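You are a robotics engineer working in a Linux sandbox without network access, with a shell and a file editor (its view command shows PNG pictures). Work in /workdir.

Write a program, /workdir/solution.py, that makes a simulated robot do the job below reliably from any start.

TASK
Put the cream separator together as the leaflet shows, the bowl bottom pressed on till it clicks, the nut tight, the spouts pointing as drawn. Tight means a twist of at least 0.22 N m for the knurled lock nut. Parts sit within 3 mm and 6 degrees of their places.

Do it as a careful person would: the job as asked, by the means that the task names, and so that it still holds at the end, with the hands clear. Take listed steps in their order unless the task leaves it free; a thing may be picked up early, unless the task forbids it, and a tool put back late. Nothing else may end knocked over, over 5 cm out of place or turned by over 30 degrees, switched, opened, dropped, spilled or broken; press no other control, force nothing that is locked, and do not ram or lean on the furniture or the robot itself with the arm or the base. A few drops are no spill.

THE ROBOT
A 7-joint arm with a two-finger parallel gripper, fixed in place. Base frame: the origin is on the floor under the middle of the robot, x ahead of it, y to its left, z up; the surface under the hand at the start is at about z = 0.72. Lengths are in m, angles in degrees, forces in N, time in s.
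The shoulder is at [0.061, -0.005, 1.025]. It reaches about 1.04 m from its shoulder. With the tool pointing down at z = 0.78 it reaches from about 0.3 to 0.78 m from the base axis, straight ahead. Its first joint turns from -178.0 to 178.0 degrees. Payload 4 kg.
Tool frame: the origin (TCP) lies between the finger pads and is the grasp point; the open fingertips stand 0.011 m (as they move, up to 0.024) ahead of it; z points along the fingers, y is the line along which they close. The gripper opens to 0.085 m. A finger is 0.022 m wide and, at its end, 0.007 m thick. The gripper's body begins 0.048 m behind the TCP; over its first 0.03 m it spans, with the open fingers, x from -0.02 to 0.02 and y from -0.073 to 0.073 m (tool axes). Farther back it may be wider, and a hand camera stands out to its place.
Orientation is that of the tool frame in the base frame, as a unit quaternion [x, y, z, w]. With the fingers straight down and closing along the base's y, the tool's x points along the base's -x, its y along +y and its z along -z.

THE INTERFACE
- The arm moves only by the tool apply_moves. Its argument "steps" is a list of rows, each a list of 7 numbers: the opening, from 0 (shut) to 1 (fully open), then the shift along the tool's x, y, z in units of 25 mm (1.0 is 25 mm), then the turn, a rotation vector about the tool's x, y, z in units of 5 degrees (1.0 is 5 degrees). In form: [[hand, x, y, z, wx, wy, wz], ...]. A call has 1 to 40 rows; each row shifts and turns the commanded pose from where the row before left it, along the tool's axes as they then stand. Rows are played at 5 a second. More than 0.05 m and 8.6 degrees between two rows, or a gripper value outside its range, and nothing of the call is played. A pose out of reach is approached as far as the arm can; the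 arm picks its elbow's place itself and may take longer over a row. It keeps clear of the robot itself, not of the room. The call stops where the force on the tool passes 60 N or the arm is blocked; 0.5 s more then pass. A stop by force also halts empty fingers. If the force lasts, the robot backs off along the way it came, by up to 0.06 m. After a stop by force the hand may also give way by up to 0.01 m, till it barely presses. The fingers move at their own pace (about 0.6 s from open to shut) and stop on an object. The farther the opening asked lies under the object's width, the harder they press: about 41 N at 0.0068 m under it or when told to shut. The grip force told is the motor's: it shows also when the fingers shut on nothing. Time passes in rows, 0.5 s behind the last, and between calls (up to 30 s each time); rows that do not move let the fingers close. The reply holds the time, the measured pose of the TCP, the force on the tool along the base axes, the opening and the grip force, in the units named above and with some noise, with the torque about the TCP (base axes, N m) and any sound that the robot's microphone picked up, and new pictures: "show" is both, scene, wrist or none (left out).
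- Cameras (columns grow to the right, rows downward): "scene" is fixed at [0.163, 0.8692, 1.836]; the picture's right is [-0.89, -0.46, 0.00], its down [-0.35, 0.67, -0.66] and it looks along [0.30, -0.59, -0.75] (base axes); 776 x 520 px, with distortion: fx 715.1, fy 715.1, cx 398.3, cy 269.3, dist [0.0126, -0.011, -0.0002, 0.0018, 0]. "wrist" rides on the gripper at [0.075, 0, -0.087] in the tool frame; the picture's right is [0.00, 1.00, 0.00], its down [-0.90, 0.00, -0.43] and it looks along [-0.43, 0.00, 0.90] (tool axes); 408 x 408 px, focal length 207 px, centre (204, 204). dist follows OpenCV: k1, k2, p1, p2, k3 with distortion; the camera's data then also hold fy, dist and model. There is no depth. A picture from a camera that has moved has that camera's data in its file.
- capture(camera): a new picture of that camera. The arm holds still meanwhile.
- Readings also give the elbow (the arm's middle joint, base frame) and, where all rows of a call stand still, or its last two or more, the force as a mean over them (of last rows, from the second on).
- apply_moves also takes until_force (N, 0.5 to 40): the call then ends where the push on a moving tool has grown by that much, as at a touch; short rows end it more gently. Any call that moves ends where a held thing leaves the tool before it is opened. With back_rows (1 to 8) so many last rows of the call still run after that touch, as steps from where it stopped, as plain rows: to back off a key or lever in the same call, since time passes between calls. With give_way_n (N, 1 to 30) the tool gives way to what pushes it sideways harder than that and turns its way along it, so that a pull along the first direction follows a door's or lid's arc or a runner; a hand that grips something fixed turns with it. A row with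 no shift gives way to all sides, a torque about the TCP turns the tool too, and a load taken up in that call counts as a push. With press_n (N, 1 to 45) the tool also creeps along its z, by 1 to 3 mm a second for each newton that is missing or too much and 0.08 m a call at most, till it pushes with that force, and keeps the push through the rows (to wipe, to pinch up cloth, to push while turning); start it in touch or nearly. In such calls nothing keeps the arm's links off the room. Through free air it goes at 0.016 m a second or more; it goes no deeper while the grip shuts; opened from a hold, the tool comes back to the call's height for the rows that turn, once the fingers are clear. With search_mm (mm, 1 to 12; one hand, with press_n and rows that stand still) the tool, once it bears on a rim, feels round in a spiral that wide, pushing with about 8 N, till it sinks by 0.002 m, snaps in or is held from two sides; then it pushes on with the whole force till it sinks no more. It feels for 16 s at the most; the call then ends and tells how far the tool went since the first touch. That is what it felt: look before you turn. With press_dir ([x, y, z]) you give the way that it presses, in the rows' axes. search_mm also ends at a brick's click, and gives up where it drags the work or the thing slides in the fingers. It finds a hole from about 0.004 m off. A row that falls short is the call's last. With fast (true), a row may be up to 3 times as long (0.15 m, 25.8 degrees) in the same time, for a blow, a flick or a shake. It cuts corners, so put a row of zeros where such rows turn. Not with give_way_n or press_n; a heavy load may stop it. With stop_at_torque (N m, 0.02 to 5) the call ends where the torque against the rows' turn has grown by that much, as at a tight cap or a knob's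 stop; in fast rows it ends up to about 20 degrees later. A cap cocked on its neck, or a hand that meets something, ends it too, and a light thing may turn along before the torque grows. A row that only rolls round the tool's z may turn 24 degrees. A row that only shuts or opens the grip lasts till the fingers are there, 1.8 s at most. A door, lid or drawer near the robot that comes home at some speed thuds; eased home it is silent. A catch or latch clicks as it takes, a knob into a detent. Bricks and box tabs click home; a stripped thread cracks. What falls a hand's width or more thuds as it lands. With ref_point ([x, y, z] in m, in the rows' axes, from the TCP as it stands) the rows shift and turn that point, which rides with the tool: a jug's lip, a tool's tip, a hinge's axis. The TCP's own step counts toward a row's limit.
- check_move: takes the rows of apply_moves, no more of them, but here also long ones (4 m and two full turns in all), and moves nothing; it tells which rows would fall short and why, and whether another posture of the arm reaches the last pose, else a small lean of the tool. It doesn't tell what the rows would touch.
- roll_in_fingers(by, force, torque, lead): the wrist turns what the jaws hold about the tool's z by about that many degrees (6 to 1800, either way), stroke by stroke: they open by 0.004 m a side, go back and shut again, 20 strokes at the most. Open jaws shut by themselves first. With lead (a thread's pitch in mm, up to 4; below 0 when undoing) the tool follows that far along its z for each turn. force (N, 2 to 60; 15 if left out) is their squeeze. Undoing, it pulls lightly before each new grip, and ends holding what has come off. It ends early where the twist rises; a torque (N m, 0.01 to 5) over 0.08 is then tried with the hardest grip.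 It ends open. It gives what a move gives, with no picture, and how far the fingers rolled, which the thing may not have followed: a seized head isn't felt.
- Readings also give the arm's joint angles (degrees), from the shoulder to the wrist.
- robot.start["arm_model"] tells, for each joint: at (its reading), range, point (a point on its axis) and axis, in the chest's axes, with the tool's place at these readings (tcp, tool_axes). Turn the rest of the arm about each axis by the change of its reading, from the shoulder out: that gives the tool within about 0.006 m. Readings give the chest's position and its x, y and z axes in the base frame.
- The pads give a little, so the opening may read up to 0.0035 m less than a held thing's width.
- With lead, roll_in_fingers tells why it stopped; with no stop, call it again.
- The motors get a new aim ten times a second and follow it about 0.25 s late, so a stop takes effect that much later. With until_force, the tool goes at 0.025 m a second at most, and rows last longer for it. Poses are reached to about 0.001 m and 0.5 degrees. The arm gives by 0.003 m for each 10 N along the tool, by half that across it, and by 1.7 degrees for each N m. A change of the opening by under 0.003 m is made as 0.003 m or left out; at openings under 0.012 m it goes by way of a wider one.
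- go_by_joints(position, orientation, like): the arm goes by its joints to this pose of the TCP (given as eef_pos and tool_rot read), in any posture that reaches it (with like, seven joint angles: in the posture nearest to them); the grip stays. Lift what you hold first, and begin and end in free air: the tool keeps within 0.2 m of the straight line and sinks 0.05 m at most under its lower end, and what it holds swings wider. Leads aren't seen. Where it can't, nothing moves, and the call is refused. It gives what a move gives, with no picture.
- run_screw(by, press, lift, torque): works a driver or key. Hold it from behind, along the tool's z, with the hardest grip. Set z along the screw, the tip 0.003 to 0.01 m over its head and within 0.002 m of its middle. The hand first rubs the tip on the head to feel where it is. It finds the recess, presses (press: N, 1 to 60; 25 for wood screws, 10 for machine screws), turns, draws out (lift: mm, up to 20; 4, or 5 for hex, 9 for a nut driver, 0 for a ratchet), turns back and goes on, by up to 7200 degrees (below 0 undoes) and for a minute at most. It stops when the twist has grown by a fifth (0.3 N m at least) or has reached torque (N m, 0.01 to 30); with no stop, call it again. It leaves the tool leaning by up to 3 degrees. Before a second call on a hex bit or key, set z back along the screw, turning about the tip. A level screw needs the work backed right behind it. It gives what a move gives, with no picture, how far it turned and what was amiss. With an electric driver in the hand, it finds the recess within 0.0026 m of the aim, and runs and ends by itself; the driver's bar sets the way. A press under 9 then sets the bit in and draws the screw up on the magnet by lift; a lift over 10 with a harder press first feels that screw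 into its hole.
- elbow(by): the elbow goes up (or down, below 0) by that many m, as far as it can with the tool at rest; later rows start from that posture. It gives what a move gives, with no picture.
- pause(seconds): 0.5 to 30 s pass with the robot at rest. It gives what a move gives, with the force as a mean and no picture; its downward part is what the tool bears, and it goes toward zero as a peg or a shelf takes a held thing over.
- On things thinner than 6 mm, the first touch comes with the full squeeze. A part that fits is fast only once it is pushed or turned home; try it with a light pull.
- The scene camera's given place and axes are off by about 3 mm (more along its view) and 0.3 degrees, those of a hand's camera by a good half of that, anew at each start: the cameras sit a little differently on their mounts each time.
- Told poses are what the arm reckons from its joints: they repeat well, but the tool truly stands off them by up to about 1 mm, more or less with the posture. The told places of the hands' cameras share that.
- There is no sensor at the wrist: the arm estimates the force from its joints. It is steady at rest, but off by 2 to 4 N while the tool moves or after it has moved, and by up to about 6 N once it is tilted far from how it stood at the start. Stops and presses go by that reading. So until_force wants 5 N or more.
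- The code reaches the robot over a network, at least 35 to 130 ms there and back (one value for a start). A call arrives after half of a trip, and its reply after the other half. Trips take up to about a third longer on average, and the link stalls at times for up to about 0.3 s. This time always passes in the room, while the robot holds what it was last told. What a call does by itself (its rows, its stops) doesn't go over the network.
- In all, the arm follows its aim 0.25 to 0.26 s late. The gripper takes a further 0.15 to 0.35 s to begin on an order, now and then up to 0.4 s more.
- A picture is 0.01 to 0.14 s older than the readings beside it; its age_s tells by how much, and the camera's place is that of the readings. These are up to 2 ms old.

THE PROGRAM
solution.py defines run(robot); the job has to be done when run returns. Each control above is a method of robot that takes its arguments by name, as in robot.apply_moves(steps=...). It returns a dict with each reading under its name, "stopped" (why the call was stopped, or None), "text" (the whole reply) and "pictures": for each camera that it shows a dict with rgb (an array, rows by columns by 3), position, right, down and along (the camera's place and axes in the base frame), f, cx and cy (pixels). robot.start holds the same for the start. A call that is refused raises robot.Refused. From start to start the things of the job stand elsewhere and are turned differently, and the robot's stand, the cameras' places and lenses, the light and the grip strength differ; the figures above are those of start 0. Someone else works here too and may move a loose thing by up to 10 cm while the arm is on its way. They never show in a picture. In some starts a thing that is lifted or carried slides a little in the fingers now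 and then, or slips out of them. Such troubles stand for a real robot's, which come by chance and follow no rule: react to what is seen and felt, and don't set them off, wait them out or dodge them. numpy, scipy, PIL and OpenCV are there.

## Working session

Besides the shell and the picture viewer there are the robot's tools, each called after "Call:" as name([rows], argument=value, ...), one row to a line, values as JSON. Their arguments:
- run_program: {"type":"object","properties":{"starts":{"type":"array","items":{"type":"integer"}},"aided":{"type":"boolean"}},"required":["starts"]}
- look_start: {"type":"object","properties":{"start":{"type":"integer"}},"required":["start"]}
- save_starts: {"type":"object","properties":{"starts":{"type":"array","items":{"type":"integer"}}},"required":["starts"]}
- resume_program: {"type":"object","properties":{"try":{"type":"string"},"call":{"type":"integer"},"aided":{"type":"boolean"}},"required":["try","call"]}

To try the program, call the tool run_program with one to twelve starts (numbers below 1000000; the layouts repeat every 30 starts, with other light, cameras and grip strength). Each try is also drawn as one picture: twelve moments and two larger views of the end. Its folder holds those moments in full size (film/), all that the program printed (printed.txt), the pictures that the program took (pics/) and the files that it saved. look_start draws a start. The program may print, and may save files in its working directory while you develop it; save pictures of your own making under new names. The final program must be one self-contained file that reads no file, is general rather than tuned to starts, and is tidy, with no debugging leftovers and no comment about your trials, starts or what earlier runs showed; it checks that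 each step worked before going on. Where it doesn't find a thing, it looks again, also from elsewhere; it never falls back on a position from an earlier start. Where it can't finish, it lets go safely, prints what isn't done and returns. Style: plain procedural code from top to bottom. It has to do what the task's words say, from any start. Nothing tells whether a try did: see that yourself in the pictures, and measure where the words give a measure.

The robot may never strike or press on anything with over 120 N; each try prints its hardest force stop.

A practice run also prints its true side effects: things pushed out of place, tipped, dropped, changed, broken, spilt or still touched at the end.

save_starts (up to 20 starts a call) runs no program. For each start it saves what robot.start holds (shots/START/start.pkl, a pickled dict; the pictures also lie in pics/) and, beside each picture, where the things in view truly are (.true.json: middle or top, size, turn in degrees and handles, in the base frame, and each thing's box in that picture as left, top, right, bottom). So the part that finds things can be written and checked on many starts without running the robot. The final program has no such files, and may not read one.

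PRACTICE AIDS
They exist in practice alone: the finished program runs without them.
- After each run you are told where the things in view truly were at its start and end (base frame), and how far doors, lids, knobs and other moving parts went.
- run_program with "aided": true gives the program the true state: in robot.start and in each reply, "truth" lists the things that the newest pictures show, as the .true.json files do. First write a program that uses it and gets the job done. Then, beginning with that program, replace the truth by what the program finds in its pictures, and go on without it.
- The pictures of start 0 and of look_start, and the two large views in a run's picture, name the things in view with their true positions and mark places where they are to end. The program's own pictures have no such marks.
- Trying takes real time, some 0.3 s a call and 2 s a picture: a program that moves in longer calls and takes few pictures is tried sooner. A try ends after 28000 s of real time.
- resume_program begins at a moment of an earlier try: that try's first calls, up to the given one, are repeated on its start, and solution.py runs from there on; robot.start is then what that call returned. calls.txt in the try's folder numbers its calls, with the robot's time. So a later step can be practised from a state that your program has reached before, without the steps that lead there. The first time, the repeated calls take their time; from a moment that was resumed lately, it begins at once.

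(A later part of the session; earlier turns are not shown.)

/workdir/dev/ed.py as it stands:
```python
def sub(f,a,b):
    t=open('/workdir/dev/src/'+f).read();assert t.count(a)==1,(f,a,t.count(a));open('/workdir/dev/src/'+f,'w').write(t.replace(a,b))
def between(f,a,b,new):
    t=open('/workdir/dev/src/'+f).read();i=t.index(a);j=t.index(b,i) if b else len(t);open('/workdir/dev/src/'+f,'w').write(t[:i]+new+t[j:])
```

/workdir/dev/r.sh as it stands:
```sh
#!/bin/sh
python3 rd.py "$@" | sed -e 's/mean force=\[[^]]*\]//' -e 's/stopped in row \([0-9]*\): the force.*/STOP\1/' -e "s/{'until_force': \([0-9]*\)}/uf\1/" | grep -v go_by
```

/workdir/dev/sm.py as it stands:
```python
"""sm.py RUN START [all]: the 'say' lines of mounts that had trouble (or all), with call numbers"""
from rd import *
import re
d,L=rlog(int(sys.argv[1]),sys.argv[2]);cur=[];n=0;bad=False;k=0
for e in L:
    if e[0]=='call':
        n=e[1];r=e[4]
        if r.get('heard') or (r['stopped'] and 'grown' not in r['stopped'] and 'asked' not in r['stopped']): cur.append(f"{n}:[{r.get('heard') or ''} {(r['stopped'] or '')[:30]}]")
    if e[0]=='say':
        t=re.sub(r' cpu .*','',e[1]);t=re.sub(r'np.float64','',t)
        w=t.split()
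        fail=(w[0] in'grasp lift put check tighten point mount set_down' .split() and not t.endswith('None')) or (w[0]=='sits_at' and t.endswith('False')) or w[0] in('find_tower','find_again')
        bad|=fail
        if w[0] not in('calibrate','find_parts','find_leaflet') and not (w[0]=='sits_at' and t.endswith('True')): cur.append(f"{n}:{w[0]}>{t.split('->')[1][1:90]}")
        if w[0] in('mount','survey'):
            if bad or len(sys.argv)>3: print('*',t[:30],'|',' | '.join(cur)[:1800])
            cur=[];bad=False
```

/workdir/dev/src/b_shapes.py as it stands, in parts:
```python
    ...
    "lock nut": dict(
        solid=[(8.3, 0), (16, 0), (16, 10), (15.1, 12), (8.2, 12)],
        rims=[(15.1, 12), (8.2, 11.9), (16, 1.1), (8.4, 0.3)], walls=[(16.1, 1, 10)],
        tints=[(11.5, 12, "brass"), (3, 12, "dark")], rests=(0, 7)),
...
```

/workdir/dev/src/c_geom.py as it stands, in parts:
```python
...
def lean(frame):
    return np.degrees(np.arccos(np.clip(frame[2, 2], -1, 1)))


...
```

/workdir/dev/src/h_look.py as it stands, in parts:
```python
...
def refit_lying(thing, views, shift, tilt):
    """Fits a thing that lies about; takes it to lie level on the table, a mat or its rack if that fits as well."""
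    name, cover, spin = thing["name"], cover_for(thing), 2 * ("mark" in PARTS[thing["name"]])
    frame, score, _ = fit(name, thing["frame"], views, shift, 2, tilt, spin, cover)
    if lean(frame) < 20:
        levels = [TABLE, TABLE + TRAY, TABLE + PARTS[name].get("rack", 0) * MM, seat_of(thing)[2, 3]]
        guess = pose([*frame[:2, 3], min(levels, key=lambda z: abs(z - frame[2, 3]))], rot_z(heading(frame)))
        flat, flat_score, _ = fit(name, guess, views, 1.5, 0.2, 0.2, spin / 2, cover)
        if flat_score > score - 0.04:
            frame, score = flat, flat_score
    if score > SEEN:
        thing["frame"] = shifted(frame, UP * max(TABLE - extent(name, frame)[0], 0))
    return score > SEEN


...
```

View /workdir/dev/m1.png

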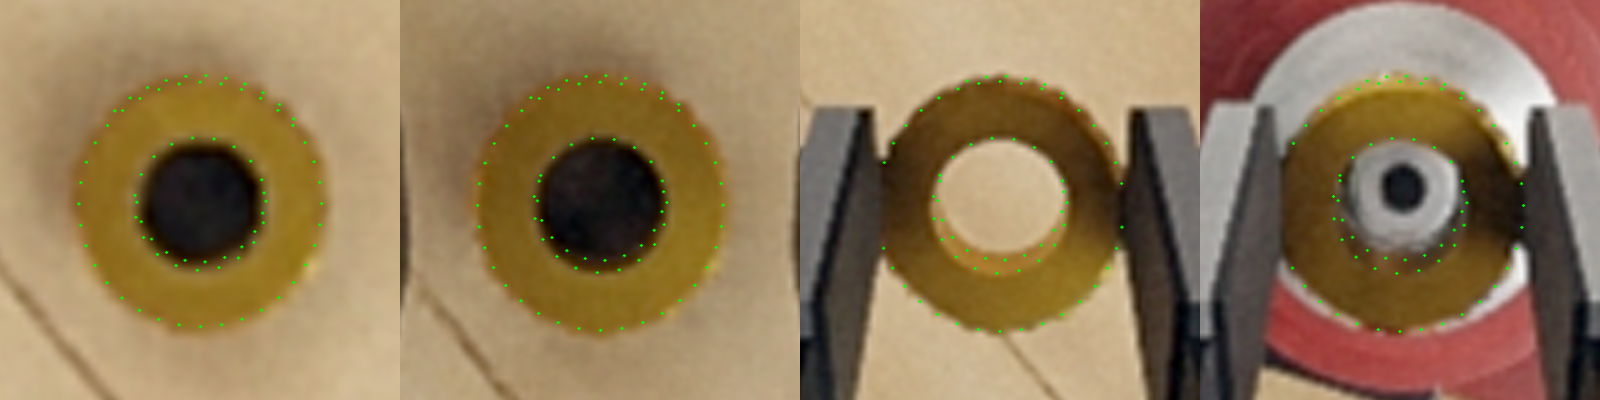

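```bash
cd /workdir/dev; python3 - <<'E'
from ed import *
sub('b_shapes.py','rims=[(15.1, 12), (8.2, 11.9), (16, 1.1), (8.4, 0.3)]','rims=[(15.5, 11.8), (8, 11.9), (16, 1.1), (8.3, 0.3)]')
sub('b_shapes.py','(16, 10), (15.1, 12), (8.2, 12)]','(16, 10), (15.5, 12), (8.2, 12)]')
sub('h_look.py','if flat_score > score - 0.04:','if flat_score > score - (0.1 if lean(frame) < 8 else 0.04):')
E
./build.sh hook.py; python3 t15.py 18:6 19:2
```

```text
18:6 0+24s ['lock nut e999 m0.44/0.00 l15', 'tap pin e1 m0.37/0.00 l0']
19:2 0+18s ['top disc e2 m0.58/0.52 l1', 'tap pin e4 m0.44/0.00 l0']
```

Call:
run_program(starts=[6,11,12,14,15,16,17,18,19,20,21,22], aided=true)

```text
start 6: the program ran to its end; ended at 413 s after 193 calls; force stops 0; side effects: none; picture: runs/021_start6/film.png
truly, at the start (base frame, m): separator base middle [0.53, 0.015, 0.77], turned -90.0 degrees; rubber ring middle [0.394, 0.283, 0.737], turned -89.0 degrees; cone disc middle [0.392, 0.364, 0.743], turned -89.0 degrees; cone disc middle [0.477, 0.204, 0.743], turned -89.0 degrees; cone disc middle [0.475, 0.285, 0.743], turned -89.0 degrees; cone disc middle [0.473, 0.366, 0.743], turned -89.0 degrees; cone disc middle [0.559, 0.206, 0.743], turned -89.0 degrees; cone disc middle [0.557, 0.287, 0.743], turned -89.0 degrees; top disc middle [0.369, 0.503, 0.731], turned 67.0 degrees; bowl hood middle [0.64, 0.208, 0.75], turned -89.0 degrees; skim milk spout middle [0.44, -0.208, 0.765], turned -86.0 degrees; cream spout middle [0.449, -0.451, 0.741], turned -9.0 degrees; float chamber middle [0.613, -0.195, 0.744], turned -86.0 degrees; float middle [0.558, 0.485, 0.733], turned 171.0 degrees; milk tank middle [0.693, -0.408, 0.766], turned -76.0 degrees; tap pin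 middle [0.43, 0.436, 0.776], turned -89.0 degrees
truly, at the end (base frame, m): separator base middle [0.53, 0.015, 0.77], turned -90.0 degrees; rubber ring middle [0.532, 0.018, 0.819], turned -166.0 degrees; cone disc middle [0.392, 0.364, 0.743], turned -89.0 degrees; cone disc middle [0.477, 0.204, 0.743], turned -89.0 degrees; cone disc middle [0.475, 0.285, 0.743], turned -89.0 degrees; cone disc middle [0.473, 0.366, 0.743], turned -89.0 degrees; cone disc middle [0.559, 0.206, 0.743], turned -89.0 degrees; cone disc middle [0.557, 0.287, 0.743], turned -89.0 degrees; top disc middle [0.369, 0.503, 0.731], turned 67.0 degrees; bowl hood middle [0.64, 0.208, 0.75], turned -89.0 degrees; skim milk spout middle [0.44, -0.208, 0.765], turned -86.0 degrees; cream spout middle [0.449, -0.451, 0.741], turned -9.0 degrees; float chamber middle [0.613, -0.195, 0.744], turned -86.0 degrees; float middle [0.558, 0.485, 0.733], turned 171.0 degrees; milk tank middle [0.693, -0.408, 0.766], turned -76.0 degrees; tap pin middle [0.43, 0.436, 0.776], turned -89.0 degrees
rubber ring: it does not sit right
rubber ring: there is no way to grip it
rubber ring: there is no way to grip it
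rubber ring: there is no way to grip it
rubber ring: it is not where it was
rubber ring: there is no way to grip it
rubber ring: there is no way to grip it
rubber ring: it is not where it was
rubber ring: there is no way to grip it
rubber ring: there is no way to grip it
rubber ring: there is no way to grip it
rubber ring: there is no way to grip it
Not done: rubber ring, cone disc, cone disc, cone disc, cone disc, cone disc, cone disc, top disc, bowl hood, lock nut, skim milk spout, cream spout, float chamber, float, milk tank, tap pin (there is no way to grip it).

start 11: the program ran to its end; ended at 1217 s after 579 calls; force stops 0; side effects: dining curtains redge was changed; picture: runs/021_start11/film.png
truly, at the start (base frame, m): separator base middle [0.63, 0.065, 0.77], turned -90.0 degrees; rubber ring middle [0.482, 0.335, 0.737], turned -90.0 degrees; cone disc middle [0.482, 0.416, 0.743], turned -90.0 degrees; cone disc middle [0.562, 0.254, 0.743], turned -90.0 degrees; cone disc middle [0.563, 0.335, 0.743], turned -90.0 degrees; cone disc middle [0.563, 0.416, 0.743], turned -90.0 degrees; cone disc middle [0.644, 0.253, 0.743], turned -90.0 degrees; cone disc middle [0.645, 0.334, 0.743], turned -90.0 degrees; top disc middle [0.73, 0.382, 0.738], turned -81.0 degrees; bowl hood middle [0.467, 0.11, 0.743], turned 35.0 degrees; skim milk spout middle [0.523, -0.118, 0.765], turned -89.0 degrees; cream spout middle [0.471, -0.326, 0.741], turned -176.0 degrees; float chamber middle [0.696, -0.114, 0.744], turned -89.0 degrees; float middle [0.436, 0.527, 0.734], turned 162.0 degrees; milk tank middle [0.762, -0.33, 0.766], turned 88.0 degrees; tap pin middle [0.523, 0.487, 0.776], turned -90.0 degrees
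truly, at the end (base frame, m): separator base middle [0.63, 0.065, 0.77], turned -90.0 degrees; rubber ring middle [0.629, 0.066, 0.818], turned -172.0 degrees; bowl hood middle [0.63, 0.065, 0.843], turned 27.0 degrees; skim milk spout middle [0.523, -0.118, 0.765], turned -89.0 degrees; cream spout middle [0.471, -0.326, 0.741], turned -176.0 degrees; float chamber middle [0.696, -0.114, 0.744], turned -89.0 degrees; float middle [0.436, 0.527, 0.734], turned 162.0 degrees; milk tank middle [0.762, -0.33, 0.766], turned 88.0 degrees; tap pin middle [0.523, 0.487, 0.776], turned -90.0 degrees; bowl bottom middle [0.63, 0.065, 0.842], turned 50.0 degrees; knurled lock nut middle [0.63, 0.065, 0.875], turned -169.0 degrees; grey draining board middle [0.595, -0.208, 0.723], turned -89.0 degrees
lock nut: it did not get tight
lock nut: it did not get tight
lock nut: it did not get tight
lock nut: it did not get tight
lock nut: it did not get tight
lock nut: it did not get tight
lock nut: it did not get tight
lock nut: there is no way to grip it
lock nut: it is not where it was
lock nut: there is no way to grip it
lock nut: there is no way to grip it
lock nut: there is no way to grip it
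Not done: lock nut, skim milk spout, cream spout, float chamber, float, milk tank, tap pin (there is no way to grip it).

start 12: the program did not end by itself; ended at 32 s after 18 calls; force stops 0; side effects: none; picture: runs/021_start12/film.png
truly, at the start (base frame, m): separator base middle [0.68, 0.015, 0.77], turned -90.0 degrees; rubber ring middle [0.528, 0.278, 0.737], turned -90.0 degrees; cone disc middle [0.528, 0.359, 0.743], turned -90.0 degrees; cone disc middle [0.609, 0.197, 0.743], turned -90.0 degrees; cone disc middle [0.609, 0.278, 0.743], turned -90.0 degrees; cone disc middle [0.609, 0.359, 0.743], turned -90.0 degrees; cone disc middle [0.691, 0.197, 0.743], turned -90.0 degrees; cone disc middle [0.691, 0.278, 0.743], turned -90.0 degrees; top disc middle [0.599, 0.51, 0.731], turned 38.0 degrees; bowl hood middle [0.516, -0.035, 0.743], turned 33.0 degrees; skim milk spout middle [0.582, -0.185, 0.765], turned -93.0 degrees; cream spout middle [0.5, -0.381, 0.741], turned 9.0 degrees; float chamber middle [0.755, -0.194, 0.744], turned -93.0 degrees; float middle [0.782, 0.421, 0.735], turned 81.0 degrees; milk tank middle [0.725, -0.424, 0.768], turned -113.0 degrees; tap pin middle [0.568, 0.43, 0.776], turned -90.0 degrees
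truly, at the end (base frame, m): separator base middle [0.68, 0.015, 0.77], turned -90.0 degrees; rubber ring middle [0.528, 0.278, 0.737], turned -90.0 degrees; cone disc middle [0.528, 0.359, 0.743], turned -90.0 degrees; cone disc middle [0.609, 0.197, 0.743], turned -90.0 degrees; cone disc middle [0.609, 0.278, 0.743], turned -90.0 degrees; cone disc middle [0.609, 0.359, 0.743], turned -90.0 degrees; cone disc middle [0.691, 0.197, 0.743], turned -90.0 degrees; cone disc middle [0.691, 0.278, 0.743], turned -90.0 degrees; top disc middle [0.599, 0.51, 0.731], turned 38.0 degrees; bowl hood middle [0.516, -0.035, 0.743], turned 33.0 degrees; skim milk spout middle [0.582, -0.185, 0.765], turned -93.0 degrees; cream spout middle [0.5, -0.381, 0.741], turned 9.0 degrees; float chamber middle [0.755, -0.194, 0.744], turned -93.0 degrees; float middle [0.782, 0.421, 0.735], turned 81.0 degrees; milk tank middle [0.725, -0.424, 0.768], turned -113.0 degrees; tap pin middle [0.568, 0.43, 0.776], turned -90.0 degrees

start 14: the program did not end by itself; ended at 39 s after 20 calls; force stops 0; side effects: none; picture: runs/021_start14/film.png
truly, at the start (base frame, m): separator base middle [0.68, 0.015, 0.77], turned -90.0 degrees; rubber ring middle [0.528, 0.278, 0.737], turned -90.0 degrees; cone disc middle [0.528, 0.359, 0.743], turned -90.0 degrees; cone disc middle [0.609, 0.197, 0.743], turned -90.0 degrees; cone disc middle [0.609, 0.278, 0.743], turned -90.0 degrees; cone disc middle [0.609, 0.359, 0.743], turned -90.0 degrees; cone disc middle [0.691, 0.197, 0.743], turned -90.0 degrees; cone disc middle [0.691, 0.278, 0.743], turned -90.0 degrees; top disc middle [0.541, 0.081, 0.731], turned -141.0 degrees; bowl hood middle [0.845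, -0.056, 0.743], turned -174.0 degrees; skim milk spout middle [0.508, -0.109, 0.76], turned -161.0 degrees; cream spout middle [0.533, -0.46, 0.739], turned -19.0 degrees; float chamber middle [0.754, -0.183, 0.744], turned -90.0 degrees; float middle [0.785, 0.453, 0.735], turned -112.0 degrees; milk tank middle [0.731, -0.371, 0.768], turned 105.0 degrees; tap pin middle [0.568, 0.43, 0.776], turned -90.0 degrees
truly, at the end (base frame, m): separator base middle [0.68, 0.015, 0.77], turned -90.0 degrees; rubber ring middle [0.528, 0.278, 0.737], turned -90.0 degrees; cone disc middle [0.528, 0.359, 0.743], turned -90.0 degrees; cone disc middle [0.609, 0.197, 0.743], turned -90.0 degrees; cone disc middle [0.609, 0.278, 0.743], turned -90.0 degrees; cone disc middle [0.609, 0.359, 0.743], turned -90.0 degrees; cone disc middle [0.691, 0.197, 0.743], turned -90.0 degrees; cone disc middle [0.691, 0.278, 0.743], turned -90.0 degrees; top disc middle [0.541, 0.081, 0.731], turned -141.0 degrees; bowl hood middle [0.845, -0.056, 0.743], turned -174.0 degrees; skim milk spout middle [0.508, -0.109, 0.76], turned -161.0 degrees; cream spout middle [0.533, -0.46, 0.739], turned -19.0 degrees; float chamber middle [0.754, -0.183, 0.744], turned -90.0 degrees; float middle [0.785, 0.453, 0.735], turned -112.0 degrees; milk tank middle [0.731, -0.371, 0.768], turned 105.0 degrees; tap pin middle [0.568, 0.43, 0.776], turned -90.0 degrees

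start 15: the program did not end by itself; ended at 32 s after 18 calls; force stops 0; side effects: none; picture: runs/021_start15/film.png
truly, at the start (base frame, m): separator base middle [0.58, -0.035, 0.77], turned -90.0 degrees; rubber ring middle [0.421, 0.228, 0.737], turned -88.0 degrees; cone disc middle [0.419, 0.309, 0.743], turned -88.0 degrees; cone disc middle [0.505, 0.15, 0.743], turned -88.0 degrees; cone disc middle [0.502, 0.231, 0.743], turned -88.0 degrees; cone disc middle [0.5, 0.312, 0.743], turned -88.0 degrees; cone disc middle [0.587, 0.153, 0.743], turned -88.0 degrees; cone disc middle [0.584, 0.234, 0.743], turned -88.0 degrees; top disc middle [0.643, 0.428, 0.736], turned -24.0 degrees; bowl hood middle [0.425, 0.101, 0.75], turned -119.0 degrees; skim milk spout middle [0.499, -0.206, 0.765], turned -97.0 degrees; cream spout middle [0.451, -0.354, 0.741], turned 173.0 degrees; float chamber middle [0.671, -0.226, 0.744], turned -97.0 degrees; float middle [0.555, 0.409, 0.735], turned -113.0 degrees; milk tank middle [0.643, -0.484, 0.767], turned 38.0 degrees; tap pin middle [0.456, 0.382, 0.776], turned -88.0 degrees
truly, at the end (base frame, m): separator base middle [0.58, -0.035, 0.77], turned -90.0 degrees; rubber ring middle [0.421, 0.228, 0.737], turned -88.0 degrees; cone disc middle [0.419, 0.309, 0.743], turned -88.0 degrees; cone disc middle [0.505, 0.15, 0.743], turned -88.0 degrees; cone disc middle [0.502, 0.231, 0.743], turned -88.0 degrees; cone disc middle [0.5, 0.312, 0.743], turned -88.0 degrees; cone disc middle [0.587, 0.153, 0.743], turned -88.0 degrees; cone disc middle [0.584, 0.234, 0.743], turned -88.0 degrees; top disc middle [0.643, 0.428, 0.736], turned -24.0 degrees; bowl hood middle [0.425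, 0.101, 0.75], turned -119.0 degrees; skim milk spout middle [0.499, -0.206, 0.765], turned -97.0 degrees; cream spout middle [0.451, -0.354, 0.741], turned 173.0 degrees; float chamber middle [0.671, -0.226, 0.744], turned -97.0 degrees; float middle [0.555, 0.409, 0.735], turned -113.0 degrees; milk tank middle [0.643, -0.484, 0.767], turned 38.0 degrees; tap pin middle [0.456, 0.382, 0.776], turned -88.0 degrees

start 16: the program did not end by itself; ended at 7 s after 2 calls; force stops 0; side effects: none; picture: runs/021_start16/film.png
truly, at the start (base frame, m): separator base middle [0.43, 0.215, 0.77], turned -90.0 degrees; rubber ring middle [0.278, 0.478, 0.737], turned -90.0 degrees; cone disc middle [0.278, 0.559, 0.743], turned -90.0 degrees; cone disc middle [0.359, 0.397, 0.743], turned -90.0 degrees; cone disc middle [0.359, 0.478, 0.743], turned -90.0 degrees; cone disc middle [0.359, 0.559, 0.743], turned -90.0 degrees; cone disc middle [0.441, 0.397, 0.743], turned -90.0 degrees; cone disc middle [0.441, 0.478, 0.743], turned -90.0 degrees; top disc middle [0.55, 0.556, 0.738], turned -148.0 degrees; bowl hood middle [0.608, 0.203, 0.743], turned -24.0 degrees; skim milk spout middle [0.34, 0.038, 0.765], turned -90.0 degrees; cream spout middle [0.293, -0.17, 0.741], turned -96.0 degrees; float chamber middle [0.637, 0.049, 0.737], turned 111.0 degrees; float middle [0.513, 0.731, 0.728], turned -31.0 degrees; milk tank middle [0.539, -0.2, 0.767], turned -117.0 degrees; tap pin middle [0.318, 0.63, 0.776], turned -90.0 degrees
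truly, at the end (base frame, m): separator base middle [0.43, 0.215, 0.77], turned -90.0 degrees; rubber ring middle [0.278, 0.478, 0.737], turned -90.0 degrees; cone disc middle [0.278, 0.559, 0.743], turned -90.0 degrees; cone disc middle [0.359, 0.397, 0.743], turned -90.0 degrees; cone disc middle [0.359, 0.478, 0.743], turned -90.0 degrees; cone disc middle [0.359, 0.559, 0.743], turned -90.0 degrees; cone disc middle [0.441, 0.397, 0.743], turned -90.0 degrees; cone disc middle [0.441, 0.478, 0.743], turned -90.0 degrees; top disc middle [0.55, 0.556, 0.738], turned -148.0 degrees; bowl hood middle [0.608, 0.203, 0.743], turned -24.0 degrees; skim milk spout middle [0.34, 0.038, 0.765], turned -90.0 degrees; cream spout middle [0.293, -0.17, 0.741], turned -96.0 degrees; float chamber middle [0.637, 0.049, 0.737], turned 111.0 degrees; float middle [0.513, 0.731, 0.728], turned -31.0 degrees; milk tank middle [0.539, -0.2, 0.767], turned -117.0 degrees; tap pin middle [0.318, 0.63, 0.776], turned -90.0 degrees

start 17: the program ran to its end; ended at 1397 s after 710 calls; force stops 0; side effects: none; picture: runs/021_start17/film.png
truly, at the start (base frame, m): separator base middle [0.63, -0.035, 0.77], turned -90.0 degrees; rubber ring middle [0.477, 0.231, 0.737], turned -91.0 degrees; cone disc middle [0.477, 0.312, 0.743], turned -91.0 degrees; cone disc middle [0.557, 0.149, 0.743], turned -91.0 degrees; cone disc middle [0.558, 0.23, 0.743], turned -91.0 degrees; cone disc middle [0.558, 0.311, 0.743], turned -91.0 degrees; cone disc middle [0.639, 0.148, 0.743], turned -91.0 degrees; cone disc middle [0.64, 0.229, 0.743], turned -91.0 degrees; top disc middle [0.534, 0.454, 0.731], turned -136.0 degrees; bowl hood middle [0.458, -0.067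, 0.743], turned -48.0 degrees; skim milk spout middle [0.547, -0.23, 0.765], turned -94.0 degrees; cream spout middle [0.47, -0.447, 0.741], turned -15.0 degrees; float chamber middle [0.91, -0.155, 0.737], turned 13.0 degrees; float middle [0.743, 0.376, 0.735], turned 37.0 degrees; milk tank middle [0.671, -0.504, 0.767], turned -9.0 degrees; tap pin middle [0.518, 0.383, 0.776], turned -91.0 degrees
truly, at the end (base frame, m): separator base middle [0.63, -0.035, 0.77], turned -90.0 degrees; rubber ring middle [0.63, -0.034, 0.818], turned 177.0 degrees; bowl hood middle [0.631, -0.034, 0.843], turned -36.0 degrees; skim milk spout middle [0.547, -0.23, 0.765], turned -94.0 degrees; cream spout middle [0.47, -0.447, 0.741], turned -15.0 degrees; float chamber middle [0.91, -0.155, 0.737], turned 13.0 degrees; float middle [0.743, 0.376, 0.735], turned 37.0 degrees; tap pin middle [0.518, 0.383, 0.776], turned -91.0 degrees; bowl bottom middle [0.63, -0.035, 0.842], turned -54.0 degrees; knurled lock nut middle [0.63, -0.035, 0.875], turned -4.0 degrees; green draining board middle [0.599, 0.257, 0.736], turned -91.0 degrees; grey draining board middle [0.61, -0.327, 0.723], turned -94.0 degrees
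lock nut: it did not get tight
lock nut: it did not get tight
lock nut: it did not get tight
lock nut: it did not get tight
lock nut: it did not get tight
lock nut: it did not get tight
lock nut: it did not get tight
lock nut: it did not get tight
lock nut: it did not get tight
lock nut: it did not get tight
lock nut: it did not get tight
lock nut: it did not get tight
Not done: lock nut, skim milk spout, cream spout, float chamber, float, milk tank, tap pin (it did not get tight).

start 18: the program ran to its end; ended at 1010 s after 498 calls; force stops 0; side effects: none; picture: runs/021_start18/film.png
truly, at the start (base frame, m): separator base middle [0.58, 0.015, 0.77], turned -90.0 degrees; rubber ring middle [0.428, 0.278, 0.737], turned -90.0 degrees; cone disc middle [0.428, 0.359, 0.743], turned -90.0 degrees; cone disc middle [0.509, 0.197, 0.743], turned -90.0 degrees; cone disc middle [0.509, 0.278, 0.743], turned -90.0 degrees; cone disc middle [0.509, 0.359, 0.743], turned -90.0 degrees; cone disc middle [0.591, 0.197, 0.743], turned -90.0 degrees; cone disc middle [0.591, 0.278, 0.743], turned -90.0 degrees; top disc middle [0.674, 0.323, 0.738], turned -48.0 degrees; bowl hood middle [0.444, 0.082, 0.743], turned -120.0 degrees; skim milk spout middle [0.412, -0.079, 0.758], turned -9.0 degrees; cream spout middle [0.451, -0.453, 0.739], turned 11.0 degrees; float chamber middle [0.679, -0.192, 0.744], turned -95.0 degrees; float middle [0.677, 0.441, 0.735], turned 94.0 degrees; milk tank middle [0.67, -0.43, 0.768], turned 42.0 degrees; tap pin middle [0.468, 0.43, 0.776], turned -90.0 degrees
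truly, at the end (base frame, m): separator base middle [0.58, 0.015, 0.77], turned -90.0 degrees; skim milk spout middle [0.582, 0.049, 0.836], turned 179.0 degrees; cream spout middle [0.548, 0.017, 0.882], turned -92.0 degrees; float chamber middle [0.581, 0.015, 0.907], turned -77.0 degrees; milk tank middle [0.58, 0.015, 0.959], turned 60.0 degrees; tap pin middle [0.58, 0.015, 0.974], turned -132.0 degrees
The separator is put together.

start 19: the program ran to its end; ended at 880 s after 463 calls; force stops 0; side effects: none; picture: runs/021_start19/film.png
truly, at the start (base frame, m): separator base middle [0.53, 0.115, 0.77], turned -90.0 degrees; rubber ring middle [0.378, 0.378, 0.737], turned -90.0 degrees; cone disc middle [0.378, 0.459, 0.743], turned -90.0 degrees; cone disc middle [0.459, 0.297, 0.743], turned -90.0 degrees; cone disc middle [0.459, 0.378, 0.743], turned -90.0 degrees; cone disc middle [0.459, 0.459, 0.743], turned -90.0 degrees; cone disc middle [0.541, 0.297, 0.743], turned -90.0 degrees; cone disc middle [0.541, 0.378, 0.743], turned -90.0 degrees; top disc middle [0.605, 0.575, 0.735], turned 66.0 degrees; bowl hood middle [0.622, 0.297, 0.75], turned -90.0 degrees; skim milk spout middle [0.415, -0.077, 0.765], turned -92.0 degrees; cream spout middle [0.364, -0.255, 0.741], turned -139.0 degrees; float chamber middle [0.794, -0.034, 0.737], turned -145.0 degrees; float middle [0.443, 0.63, 0.728], turned 158.0 degrees; milk tank middle [0.631, -0.264, 0.768], turned -18.0 degrees; tap pin middle [0.418, 0.53, 0.776], turned -90.0 degrees
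truly, at the end (base frame, m): separator base middle [0.53, 0.115, 0.77], turned -90.0 degrees; skim milk spout middle [0.53, 0.148, 0.836], turned 180.0 degrees; cream spout middle [0.497, 0.115, 0.882], turned -90.0 degrees; float chamber middle [0.531, 0.115, 0.907], turned -101.0 degrees; milk tank middle [0.53, 0.115, 0.959], turned 26.0 degrees; tap pin middle [0.53, 0.116, 0.974], turned -136.0 degrees
The separator is put together.

start 20: the program ran to its end; ended at 906 s after 461 calls; force stops 0; side effects: none; picture: runs/021_start20/film.png
truly, at the start (base frame, m): separator base middle [0.63, -0.035, 0.77], turned -90.0 degrees; rubber ring middle [0.461, 0.227, 0.737], turned -92.0 degrees; cone disc middle [0.464, 0.308, 0.743], turned -92.0 degrees; cone disc middle [0.539, 0.143, 0.743], turned -92.0 degrees; cone disc middle [0.542, 0.224, 0.743], turned -92.0 degrees; cone disc middle [0.545, 0.305, 0.743], turned -92.0 degrees; cone disc middle [0.621, 0.14, 0.743], turned -92.0 degrees; cone disc middle [0.624, 0.221, 0.743], turned -92.0 degrees; top disc middle [0.609, 0.444, 0.731], turned 132.0 degrees; bowl hood middle [0.836, -0.106, 0.743], turned 61.0 degrees; skim milk spout middle [0.536, -0.238, 0.765], turned -96.0 degrees; cream spout middle [0.466, -0.442, 0.741], turned -101.0 degrees; float chamber middle [0.709, -0.255, 0.744], turned -96.0 degrees; float middle [0.666, 0.292, 0.735], turned 86.0 degrees; milk tank middle [0.696, -0.47, 0.768], turned 85.0 degrees; tap pin middle [0.506, 0.377, 0.776], turned -92.0 degrees
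truly, at the end (base frame, m): separator base middle [0.63, -0.035, 0.77], turned -90.0 degrees; skim milk spout middle [0.63, -0.002, 0.836], turned -178.0 degrees; cream spout middle [0.598, -0.035, 0.882], turned -90.0 degrees; float chamber middle [0.631, -0.036, 0.907], turned -69.0 degrees; milk tank middle [0.632, -0.036, 0.959], turned 137.0 degrees; tap pin middle [0.632, -0.036, 0.974], turned -140.0 degrees
The separator is put together.

start 21: the program ran to its end; ended at 887 s after 461 calls; force stops 0; side effects: none; picture: runs/021_start21/film.png
truly, at the start (base frame, m): separator base middle [0.58, -0.035, 0.77], turned -90.0 degrees; rubber ring middle [0.428, 0.228, 0.737], turned -90.0 degrees; cone disc middle [0.428, 0.309, 0.743], turned -90.0 degrees; cone disc middle [0.509, 0.147, 0.743], turned -90.0 degrees; cone disc middle [0.509, 0.228, 0.743], turned -90.0 degrees; cone disc middle [0.509, 0.309, 0.743], turned -90.0 degrees; cone disc middle [0.591, 0.147, 0.743], turned -90.0 degrees; cone disc middle [0.591, 0.228, 0.743], turned -90.0 degrees; top disc middle [0.449, 0.464, 0.731], turned -119.0 degrees; bowl hood middle [0.76, -0.107, 0.743], turned 106.0 degrees; skim milk spout middle [0.4, -0.175, 0.761], turned -166.0 degrees; cream spout middle [0.421, -0.449, 0.741], turned -3.0 degrees; float chamber middle [0.665, -0.257, 0.744], turned -92.0 degrees; float middle [0.616, 0.504, 0.728], turned 64.0 degrees; milk tank middle [0.668, -0.472, 0.768], turned 16.0 degrees; tap pin middle [0.468, 0.38, 0.776], turned -90.0 degrees
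truly, at the end (base frame, m): separator base middle [0.58, -0.035, 0.77], turned -90.0 degrees; skim milk spout middle [0.579, -0.002, 0.836], turned -178.0 degrees; cream spout middle [0.548, -0.034, 0.882], turned -92.0 degrees; float chamber middle [0.581, -0.036, 0.907], turned -66.0 degrees; milk tank middle [0.58, -0.036, 0.959], turned -4.0 degrees; tap pin middle [0.579, -0.036, 0.974], turned -138.0 degrees
The separator is put together.

start 22: the program ran to its end; ended at 1102 s after 548 calls; force stops 0; side effects: none; picture: runs/021_start22/film.png
truly, at the start (base frame, m): separator base middle [0.58, 0.015, 0.77], turned -90.0 degrees; rubber ring middle [0.414, 0.281, 0.737], turned -86.0 degrees; cone disc middle [0.409, 0.362, 0.743], turned -86.0 degrees; cone disc middle [0.5, 0.205, 0.743], turned -86.0 degrees; cone disc middle [0.495, 0.286, 0.743], turned -86.0 degrees; cone disc middle [0.49, 0.367, 0.743], turned -86.0 degrees; cone disc middle [0.582, 0.211, 0.743], turned -86.0 degrees; cone disc middle [0.577, 0.291, 0.743], turned -86.0 degrees; top disc middle [0.572, 0.372, 0.748], turned -86.0 degrees; bowl hood middle [0.674, 0.393, 0.75], turned 15.0 degrees; skim milk spout middle [0.484, -0.18, 0.765], turned -91.0 degrees; cream spout middle [0.436, -0.354, 0.741], turned -99.0 degrees; float chamber middle [0.657, -0.184, 0.744], turned -91.0 degrees; float middle [0.573, 0.5, 0.732], turned -17.0 degrees; milk tank middle [0.663, -0.421, 0.768], turned -45.0 degrees; tap pin middle [0.445, 0.435, 0.776], turned -86.0 degrees
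truly, at the end (base frame, m): separator base middle [0.58, 0.015, 0.77], turned -90.0 degrees; skim milk spout middle [0.579, 0.048, 0.836], turned -179.0 degrees; cream spout middle [0.548, 0.014, 0.882], turned -90.0 degrees; float chamber middle [0.581, 0.015, 0.907], turned -77.0 degrees; float middle [0.68, 0.466, 0.735], turned -77.0 degrees; milk tank middle [0.663, -0.421, 0.768], turned -45.0 degrees; tap pin middle [0.447, 0.437, 0.776], turned -87.0 degrees; green draining board middle [0.536, 0.317, 0.736], turned -87.0 degrees; cream separator leaflet middle [0.873, 0.291, 0.853], turned -104.0 degrees
float: the held thing left the tool; the commanded pose is now the measured one
float: it was set down to be taken anew
float: it was set down to be taken anew
float: it was set down to be taken anew
float: refused: it found no way there; nothing moved
float: refused: it found no way there; nothing moved
float: refused: it found no way there; nothing moved
float: refused: it found no way there; nothing moved
float: refused: it found no way there; nothing moved
float: refused: it found no way there; nothing moved
float: refused: it found no way there; nothing moved
float: refused: it found no way there; nothing moved
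Not done: float, milk tank, tap pin (refused: it found no way there; nothing moved).
```

```bash
cd /workdir/runs; for s in 12 14 15 16; do ls 021_start$s; tail -5 021_start$s/printed.txt; tail -2 021_start$s/calls.txt | cut -c1-200; done; dmesg 2>/dev/null | tail -8; free -m
```

```text
calls.txt
film
film.png
pics
printed.txt
solution.py
17 30.7 s go_by_joints
18 31.5 s apply_moves
calls.txt
film
film.png
pics
printed.txt
solution.py
19 37.8 s go_by_joints
20 38.6 s apply_moves
calls.txt
film
film.png
pics
printed.txt
solution.py
17 31.6 s go_by_joints
18 32.4 s apply_moves
calls.txt
film
film.png
pics
printed.txt
solution.py
1 6.1 s go_by_joints
2 6.9 s apply_moves
               total        used        free      shared  buff/cache   available
Mem:            3984         350        3526          13         333        3634
Swap:              0           0           0
```

```bash
cd /workdir/dev; python3 sm.py 21 11 | cut -c1-900; ./r.sh 21 11 | grep -n "roll_" | head -12 | cut -c1-260;  ./r.sh 21 17 | grep "roll_" | head -8 | cut -c1-260
```

```text
* mount lock nut -> there is no  | 264:plan_grip>w32 d1 (-1.3,-0.7,29.6)l10.0h30 | 269:plan_grip>w32 d1 (-2.5,-2.1,29.8)l20.0h40 | 274:grasp>None | 277:lift>None | 285:put>None | 288:check>None | 293:[ the grip shut on nothing] | 295:[ the jaws are shut, and hold no] | 297:[ the jaws are shut, and hold no] | 299:[ the jaws are shut, and hold no] | 301:[ the jaws are shut, and hold no] | 302:tighten>it did not get tight | 312:candidates>[] | 312:candidates>[] | 320:find_on_tower>True | 320:find_again>True | 326:[ the grip shut on nothing] | 328:[ the jaws are shut, and hold no] | 330:[ the jaws are shut, and hold no] | 332:[ the jaws are shut, and hold no] | 334:[ the jaws are shut, and hold no] | 336:[ the jaws are shut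, and hold no] | 337:tighten>it did not get tight | 347:candidates>[] | 347:candidates>[] | 355:find_on_tower>True | 355:find_again>True | 361:[ the grip shut on nothing] 
484:291 roll_ t527 (630.7,64.7,902.4) l0.5 h176.4 F[2, -1, 1] w48.5/0 {'by': 1800, 'force': 15, 'torque': 0.35, 'lead': 2}   fingers rolled=910.0 strokes=6
486:293 roll_ t573 (630.5,68.4,906.9) l1.2 h-3.6 F[1, -1, -1] w0.0/30 {'by': 1800, 'force': 15, 'torque': 0.35, 'lead': 2} the grip shut on nothing  fingers rolled=360.0 strokes=3
488:295 roll_ t577 (631.1,63.8,906.7) l0.0 h-3.6 F[0, -3, 1] w0.0/28 {'by': 1800, 'force': 15, 'torque': 0.35, 'lead': 2} the jaws are shut, and hold nothing  fingers rolled=0.0 strokes=0
490:297 roll_ t581 (630.5,64.4,906.6) l0.0 h-3.6 F[0, -2, 3] w0.0/30 {'by': 1800, 'force': 15, 'torque': 0.35, 'lead': 2} the jaws are shut, and hold nothing  fingers rolled=0.0 strokes=0
492:299 roll_ t585 (630.9,64.7,906.6) l0.0 h-3.7 F[0, -2, 2] w0.0/26 {'by': 1800, 'force': 15, 'torque': 0.35, 'lead': 2} the jaws are shut, and hold nothing  fingers rolled=0.0 strokes=0
494:301 roll_ t589 (630.9,64.7,906.6) l0.0 h-3.7 F[0, -2, 2] w0.0/30 {'by': 1800, 'force': 15, 'torque': 0.35, 'lead': 2} the jaws are shut, and hold nothing  fingers rolled=0.0 strokes=0
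509:326 roll_ t654 (630.3,64.4,905.5) l0.3 h-2.9 F[2, -4, 0] w0.0/30 {'by': 1800, 'force': 15, 'torque': 0.35, 'lead': 2} the grip shut on nothing  fingers rolled=190.0 strokes=2
511:328 roll_ t658 (630.3,64.4,905.5) l0.3 h-2.7 F[2, -4, 0] w0.0/28 {'by': 1800, 'force': 15, 'torque': 0.35, 'lead': 2} the jaws are shut, and hold nothing  fingers rolled=0.0 strokes=0
513:330 roll_ t662 (630.7,64.4,905.3) l0.3 h-2.7 F[1, -1, 4] w0.0/30 {'by': 1800, 'force': 15, 'torque': 0.35, 'lead': 2} the jaws are shut, and hold nothing  fingers rolled=0.0 strokes=0
515:332 roll_ t665 (630.7,64.6,905.4) l0.3 h-2.7 F[2, -1, 3] w0.0/29 {'by': 1800, 'force': 15, 'torque': 0.35, 'lead': 2} the jaws are shut, and hold nothing  fingers rolled=0.0 strokes=0
517:334 roll_ t669 (631.1,64.4,905.7) l0.3 h-2.7 F[2, -4, 2] w0.0/29 {'by': 1800, 'force': 15, 'torque': 0.35, 'lead': 2} the jaws are shut, and hold nothing  fingers rolled=0.0 strokes=0
519:336 roll_ t673 (631.1,64.5,905.8) l0.3 h-2.7 F[2, -4, 2] w0.0/30 {'by': 1800, 'force': 15, 'torque': 0.35, 'lead': 2} the jaws are shut, and hold nothing  fingers rolled=0.0 strokes=0
311 roll_ t548 (629.5,-35.1,902.4) l0.9 h167.1 F[0, 0, -1] w48.1/0 {'by': 1800, 'force': 15, 'torque': 0.35, 'lead': 2}   fingers rolled=910.0 strokes=6
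313 roll_ t611 (630.2,-35.6,901.6) l1.1 h154.5 F[-1, 0, 1] w48.4/0 {'by': 1800, 'force': 15, 'torque': 0.35, 'lead': 2}   fingers rolled=541.0 strokes=6
315 roll_ t629 (628.9,-40.7,904.5) l0.6 h-26.0 F[0, 0, 0] w0.0/34 {'by': 1800, 'force': 15, 'torque': 0.35, 'lead': 2} the grip shut on nothing  fingers rolled=0.0 strokes=0
317 roll_ t632 (630.0,-35.2,904.6) l0.2 h-26.0 F[1, 1, 0] w0.0/34 {'by': 1800, 'force': 15, 'torque': 0.35, 'lead': 2} the jaws are shut, and hold nothing  fingers rolled=0.0 strokes=0
319 roll_ t636 (629.4,-35.7,904.4) l0.1 h-25.9 F[0, 0, 0] w0.0/34 {'by': 1800, 'force': 15, 'torque': 0.35, 'lead': 2} the jaws are shut, and hold nothing  fingers rolled=0.0 strokes=0
321 roll_ t641 (630.6,-36.0,904.5) l0.1 h-25.8 F[0, 0, 0] w0.0/35 {'by': 1800, 'force': 15, 'torque': 0.35, 'lead': 2} the jaws are shut, and hold nothing  fingers rolled=0.0 strokes=0
346 roll_ t686 (630.2,-35.4,904.3) l0.0 h-3.0 F[0, 0, 0] w0.0/28 {'by': 1800, 'force': 15, 'torque': 0.35, 'lead': 2} the jaws are shut, and hold nothing  fingers rolled=0.0 strokes=0
348 roll_ t690 (629.4,-35.6,904.5) l0.1 h-3.0 F[0, 0, 0] w0.0/32 {'by': 1800, 'force': 15, 'torque': 0.35, 'lead': 2} the jaws are shut, and hold nothing  fingers rolled=0.0 strokes=0
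```

```bash
cd /workdir/dev; python3 sm.py 21 22 | tail -1 | cut -c1-1900; python3 rd.py 21 22 400 548 | grep -v "fit " | sed -e 's/mean force=\[[^]]*\]//' | awk '/refused/{c++} c<2' | tail -32 | cut -c1-170
```

```text
* mount float -> refused: it fou | 382:plan_grip>w56 d6 (0.0,0.1,22.9)l10.0h80 | 386:plan_grip>w56 d6 (0.0,0.0,22.9)l10.0h70 | 391:grasp>None | 394:lift>None | 395:[ the held thing left the tool; ] | 395:put>the held thing left the tool; the commanded pose is now the measured one | 407:candidates>[(0.67, '(574.1,506.8,720.0)l1.9h0')] | 407:candidates>[(0.34, '(704.2,599.8,763.9)l89.2h1'), (0.3, '(706.1,630.8,782.6)l95.9h0'), (0.25, '(696. | 407:candidates>[(0.76, '(574.2,506.4,735.6)l178.4h73')] | 407:find_again>True | 407:plan_grip>w56 d1.5 (0.8,-0.5,-9.6)l165.0h-30 | 410:plan_grip>w56 d1.5 (1.7,-0.6,-9.4)l165.0h-20 | 415:grasp>None | 418:lift>None | 418:plan_setting_down>(36.0, '(680.8,466.1,745.1)l179.8h-120') | 421:set_down>it was set down to be taken anew | 421:put>it was set down to be taken anew | 431:candidates>[(0.68, '(681.2,466.4,727.2)l4.7h0'), (0.3, '(779.5,421.3,738.8)l54.5h-1'), (0.29, '(788. | 431:candidates>[(0.43, '(681.5,469.7,730.4)l34.5h-0'), (0.29, '(829.1,502.2,772.3)l95.8h-10'), (0.26, '( | 431:candidates>[(0.75, '(680.5,465.4,743.1)l175.8h15'), (0.29, '(784.6,326.7,749.2)l120.6h3'), (0.29, '( | 431:find_again>True | 431:plan_grip>w56 d6 (-0.4,-0.7,-5.4)l165.0h60 | 434:plan_grip>w56 d6 (0.1,0.2,-5.1)l165.0h50 | 439:grasp>None | 442:lift>None | 442:plan_setting_down>(35.6, '(680.8,466.1,745.0)l179.9h160') | 445:set_down>it was set down to be taken anew | 445:put>it was set down to be taken anew | 455:candidates>[(0.67, '(680.9,466.4,727.0)l2.4h-0'), (0.28, '(778.7,417.3,738.4)l54.0h-1'), (0.26, '(78 | 455:candidates>[(0.48, '(682.1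,469.8,729.7)l31.6h0')] | 455:candidates>[(0.74, '(680.5,465.8,743.1)l176.1h78'), (0.29, '(767.2,615.1,750.0)l127.5h-4'), (0.29, ' | 455:find_again>True | 455:plan_grip>w56 d6 (-0.7,0.3,-5.4)l165.0h-20 | 458:plan_grip>w56 d1.5 (1.3,0.0,-9.5)l165.0h0 | 463
  # lift float -> None cpu 0.1
  # plan_setting_down float -> (35.6, '(680.8,466.1,745.2)l179.7h-140') cpu 0.0
467 go_by t938 (676.7,463.1,815.5) l23.9 h40.4 F[2, 1, 0] w54.7/44  
468 apply t942 (677.7,463.3,756.2) l24.0 h40.3 F[1, 0, 1] w54.7/44 {'until_force': 7} 
469 apply t943 (677.5,463.1,755.0) l23.8 h40.3 F[1, -1, 0] w65.3/0   
  # set_down float -> it was set down to be taken anew cpu 0.1
  # put float -> it was set down to be taken anew cpu 0.1
470 apply t944 (677.7,463.2,795.2) l23.8 h40.3 F[2, 1, 0] w65.3/0  
471 apply t945 (677.5,463.2,795.5) l23.8 h40.3 F[2, 1, 0] w85.2/0   
472 go_by t947 (577.0,387.1,930.6) l20.3 h37.2 F[2, 2, 0] w85.2/0  
474 go_by t951 (693.1,352.4,930.1) l10.4 h29.7 F[0, 2, 1] w85.2/0  
476 go_by t954 (601.9,405.0,929.1) l0.2 h37.0 F[1, 1, 0] w85.2/0  
478 go_by t956 (574.9,507.8,929.6) l9.8 h44.6 F[1, -1, 1] w85.2/0  
  # candidates float -> [(0.66, '(680.7,464.7,727.2)l4.3h-0'), (0.3, '(779.1,419.0,738.6)l54.3h-1'), (0.28, '(795.5,487.2,740.0)l54.2h-1')] cpu 2.2
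  # candidates float -> [(0.32, '(825.2,501.0,775.7)l91.8h-2'), (0.28, '(838.4,534.5,764.2)l109.2h-7')] cpu 2.9
  # candidates float -> [(0.72, '(680.3,463.7,743.1)l176.5h13'), (0.29, '(767.4,614.5,750.3)l127.5h-4'), (0.26, '(781.3,318.1,747.9)l125.1h19')] cpu 2.2
  # find_again float -> True cpu 9.6
  # plan_grip float -> w56 d6 (5.3,3.1,-4.2)l135.0h30 cpu 1.2
480 apply t969 (574.4,508.1,929.6) l9.9 h45.1 F[2, 0, 1] w65.3/0   
481 go_by t976 (657.2,424.8,833.1) l48.5 h60.2 F[2, 1, 2] w65.3/0  
  # plan_grip float -> w56 d6 (5.3,3.1,-4.2)l135.0h30 cpu 1.4
483 apply t980 (668.3,442.1,778.7) l53.3 h60.1 F[1, 0, 1] w65.3/0  
485 apply t981 (669.2,445.3,771.2) l54.6 h60.2 F[1, 0, 2] w65.3/0  
486 apply t983 (677.0,456.1,746.6) l54.8 h60.2 F[1, 0, 4] w65.6/1 {'until_force': 7} 
487 apply t986 (675.1,458.1,748.0) l55.2 h60.6 F[-1, 2, 6] w55.9/43   
  # grasp float -> None cpu 2.7
488 apply t987 (675.2,457.5,778.0) l55.1 h60.7 F[0, 0, 0] w55.9/44  
489 apply t988 (674.8,457.2,817.5) l55.0 h60.7 F[2, 0, -1] w55.9/44  
  # lift float -> None cpu 0.1
  # plan_setting_down float -> (35.6, '(680.8,466.1,745.3)l179.4h180') cpu 0.0
491 go_by t991 (675.2,457.0,900.8) l55.1 h60.7 F[2, 1, 0] w55.9/44  
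492 go_by t991 (675.2,457.0,900.8) l55.1 h60.7 F[2, 1, 0] w55.9/44  refused: it found no way there; nothing moved heard=None
```

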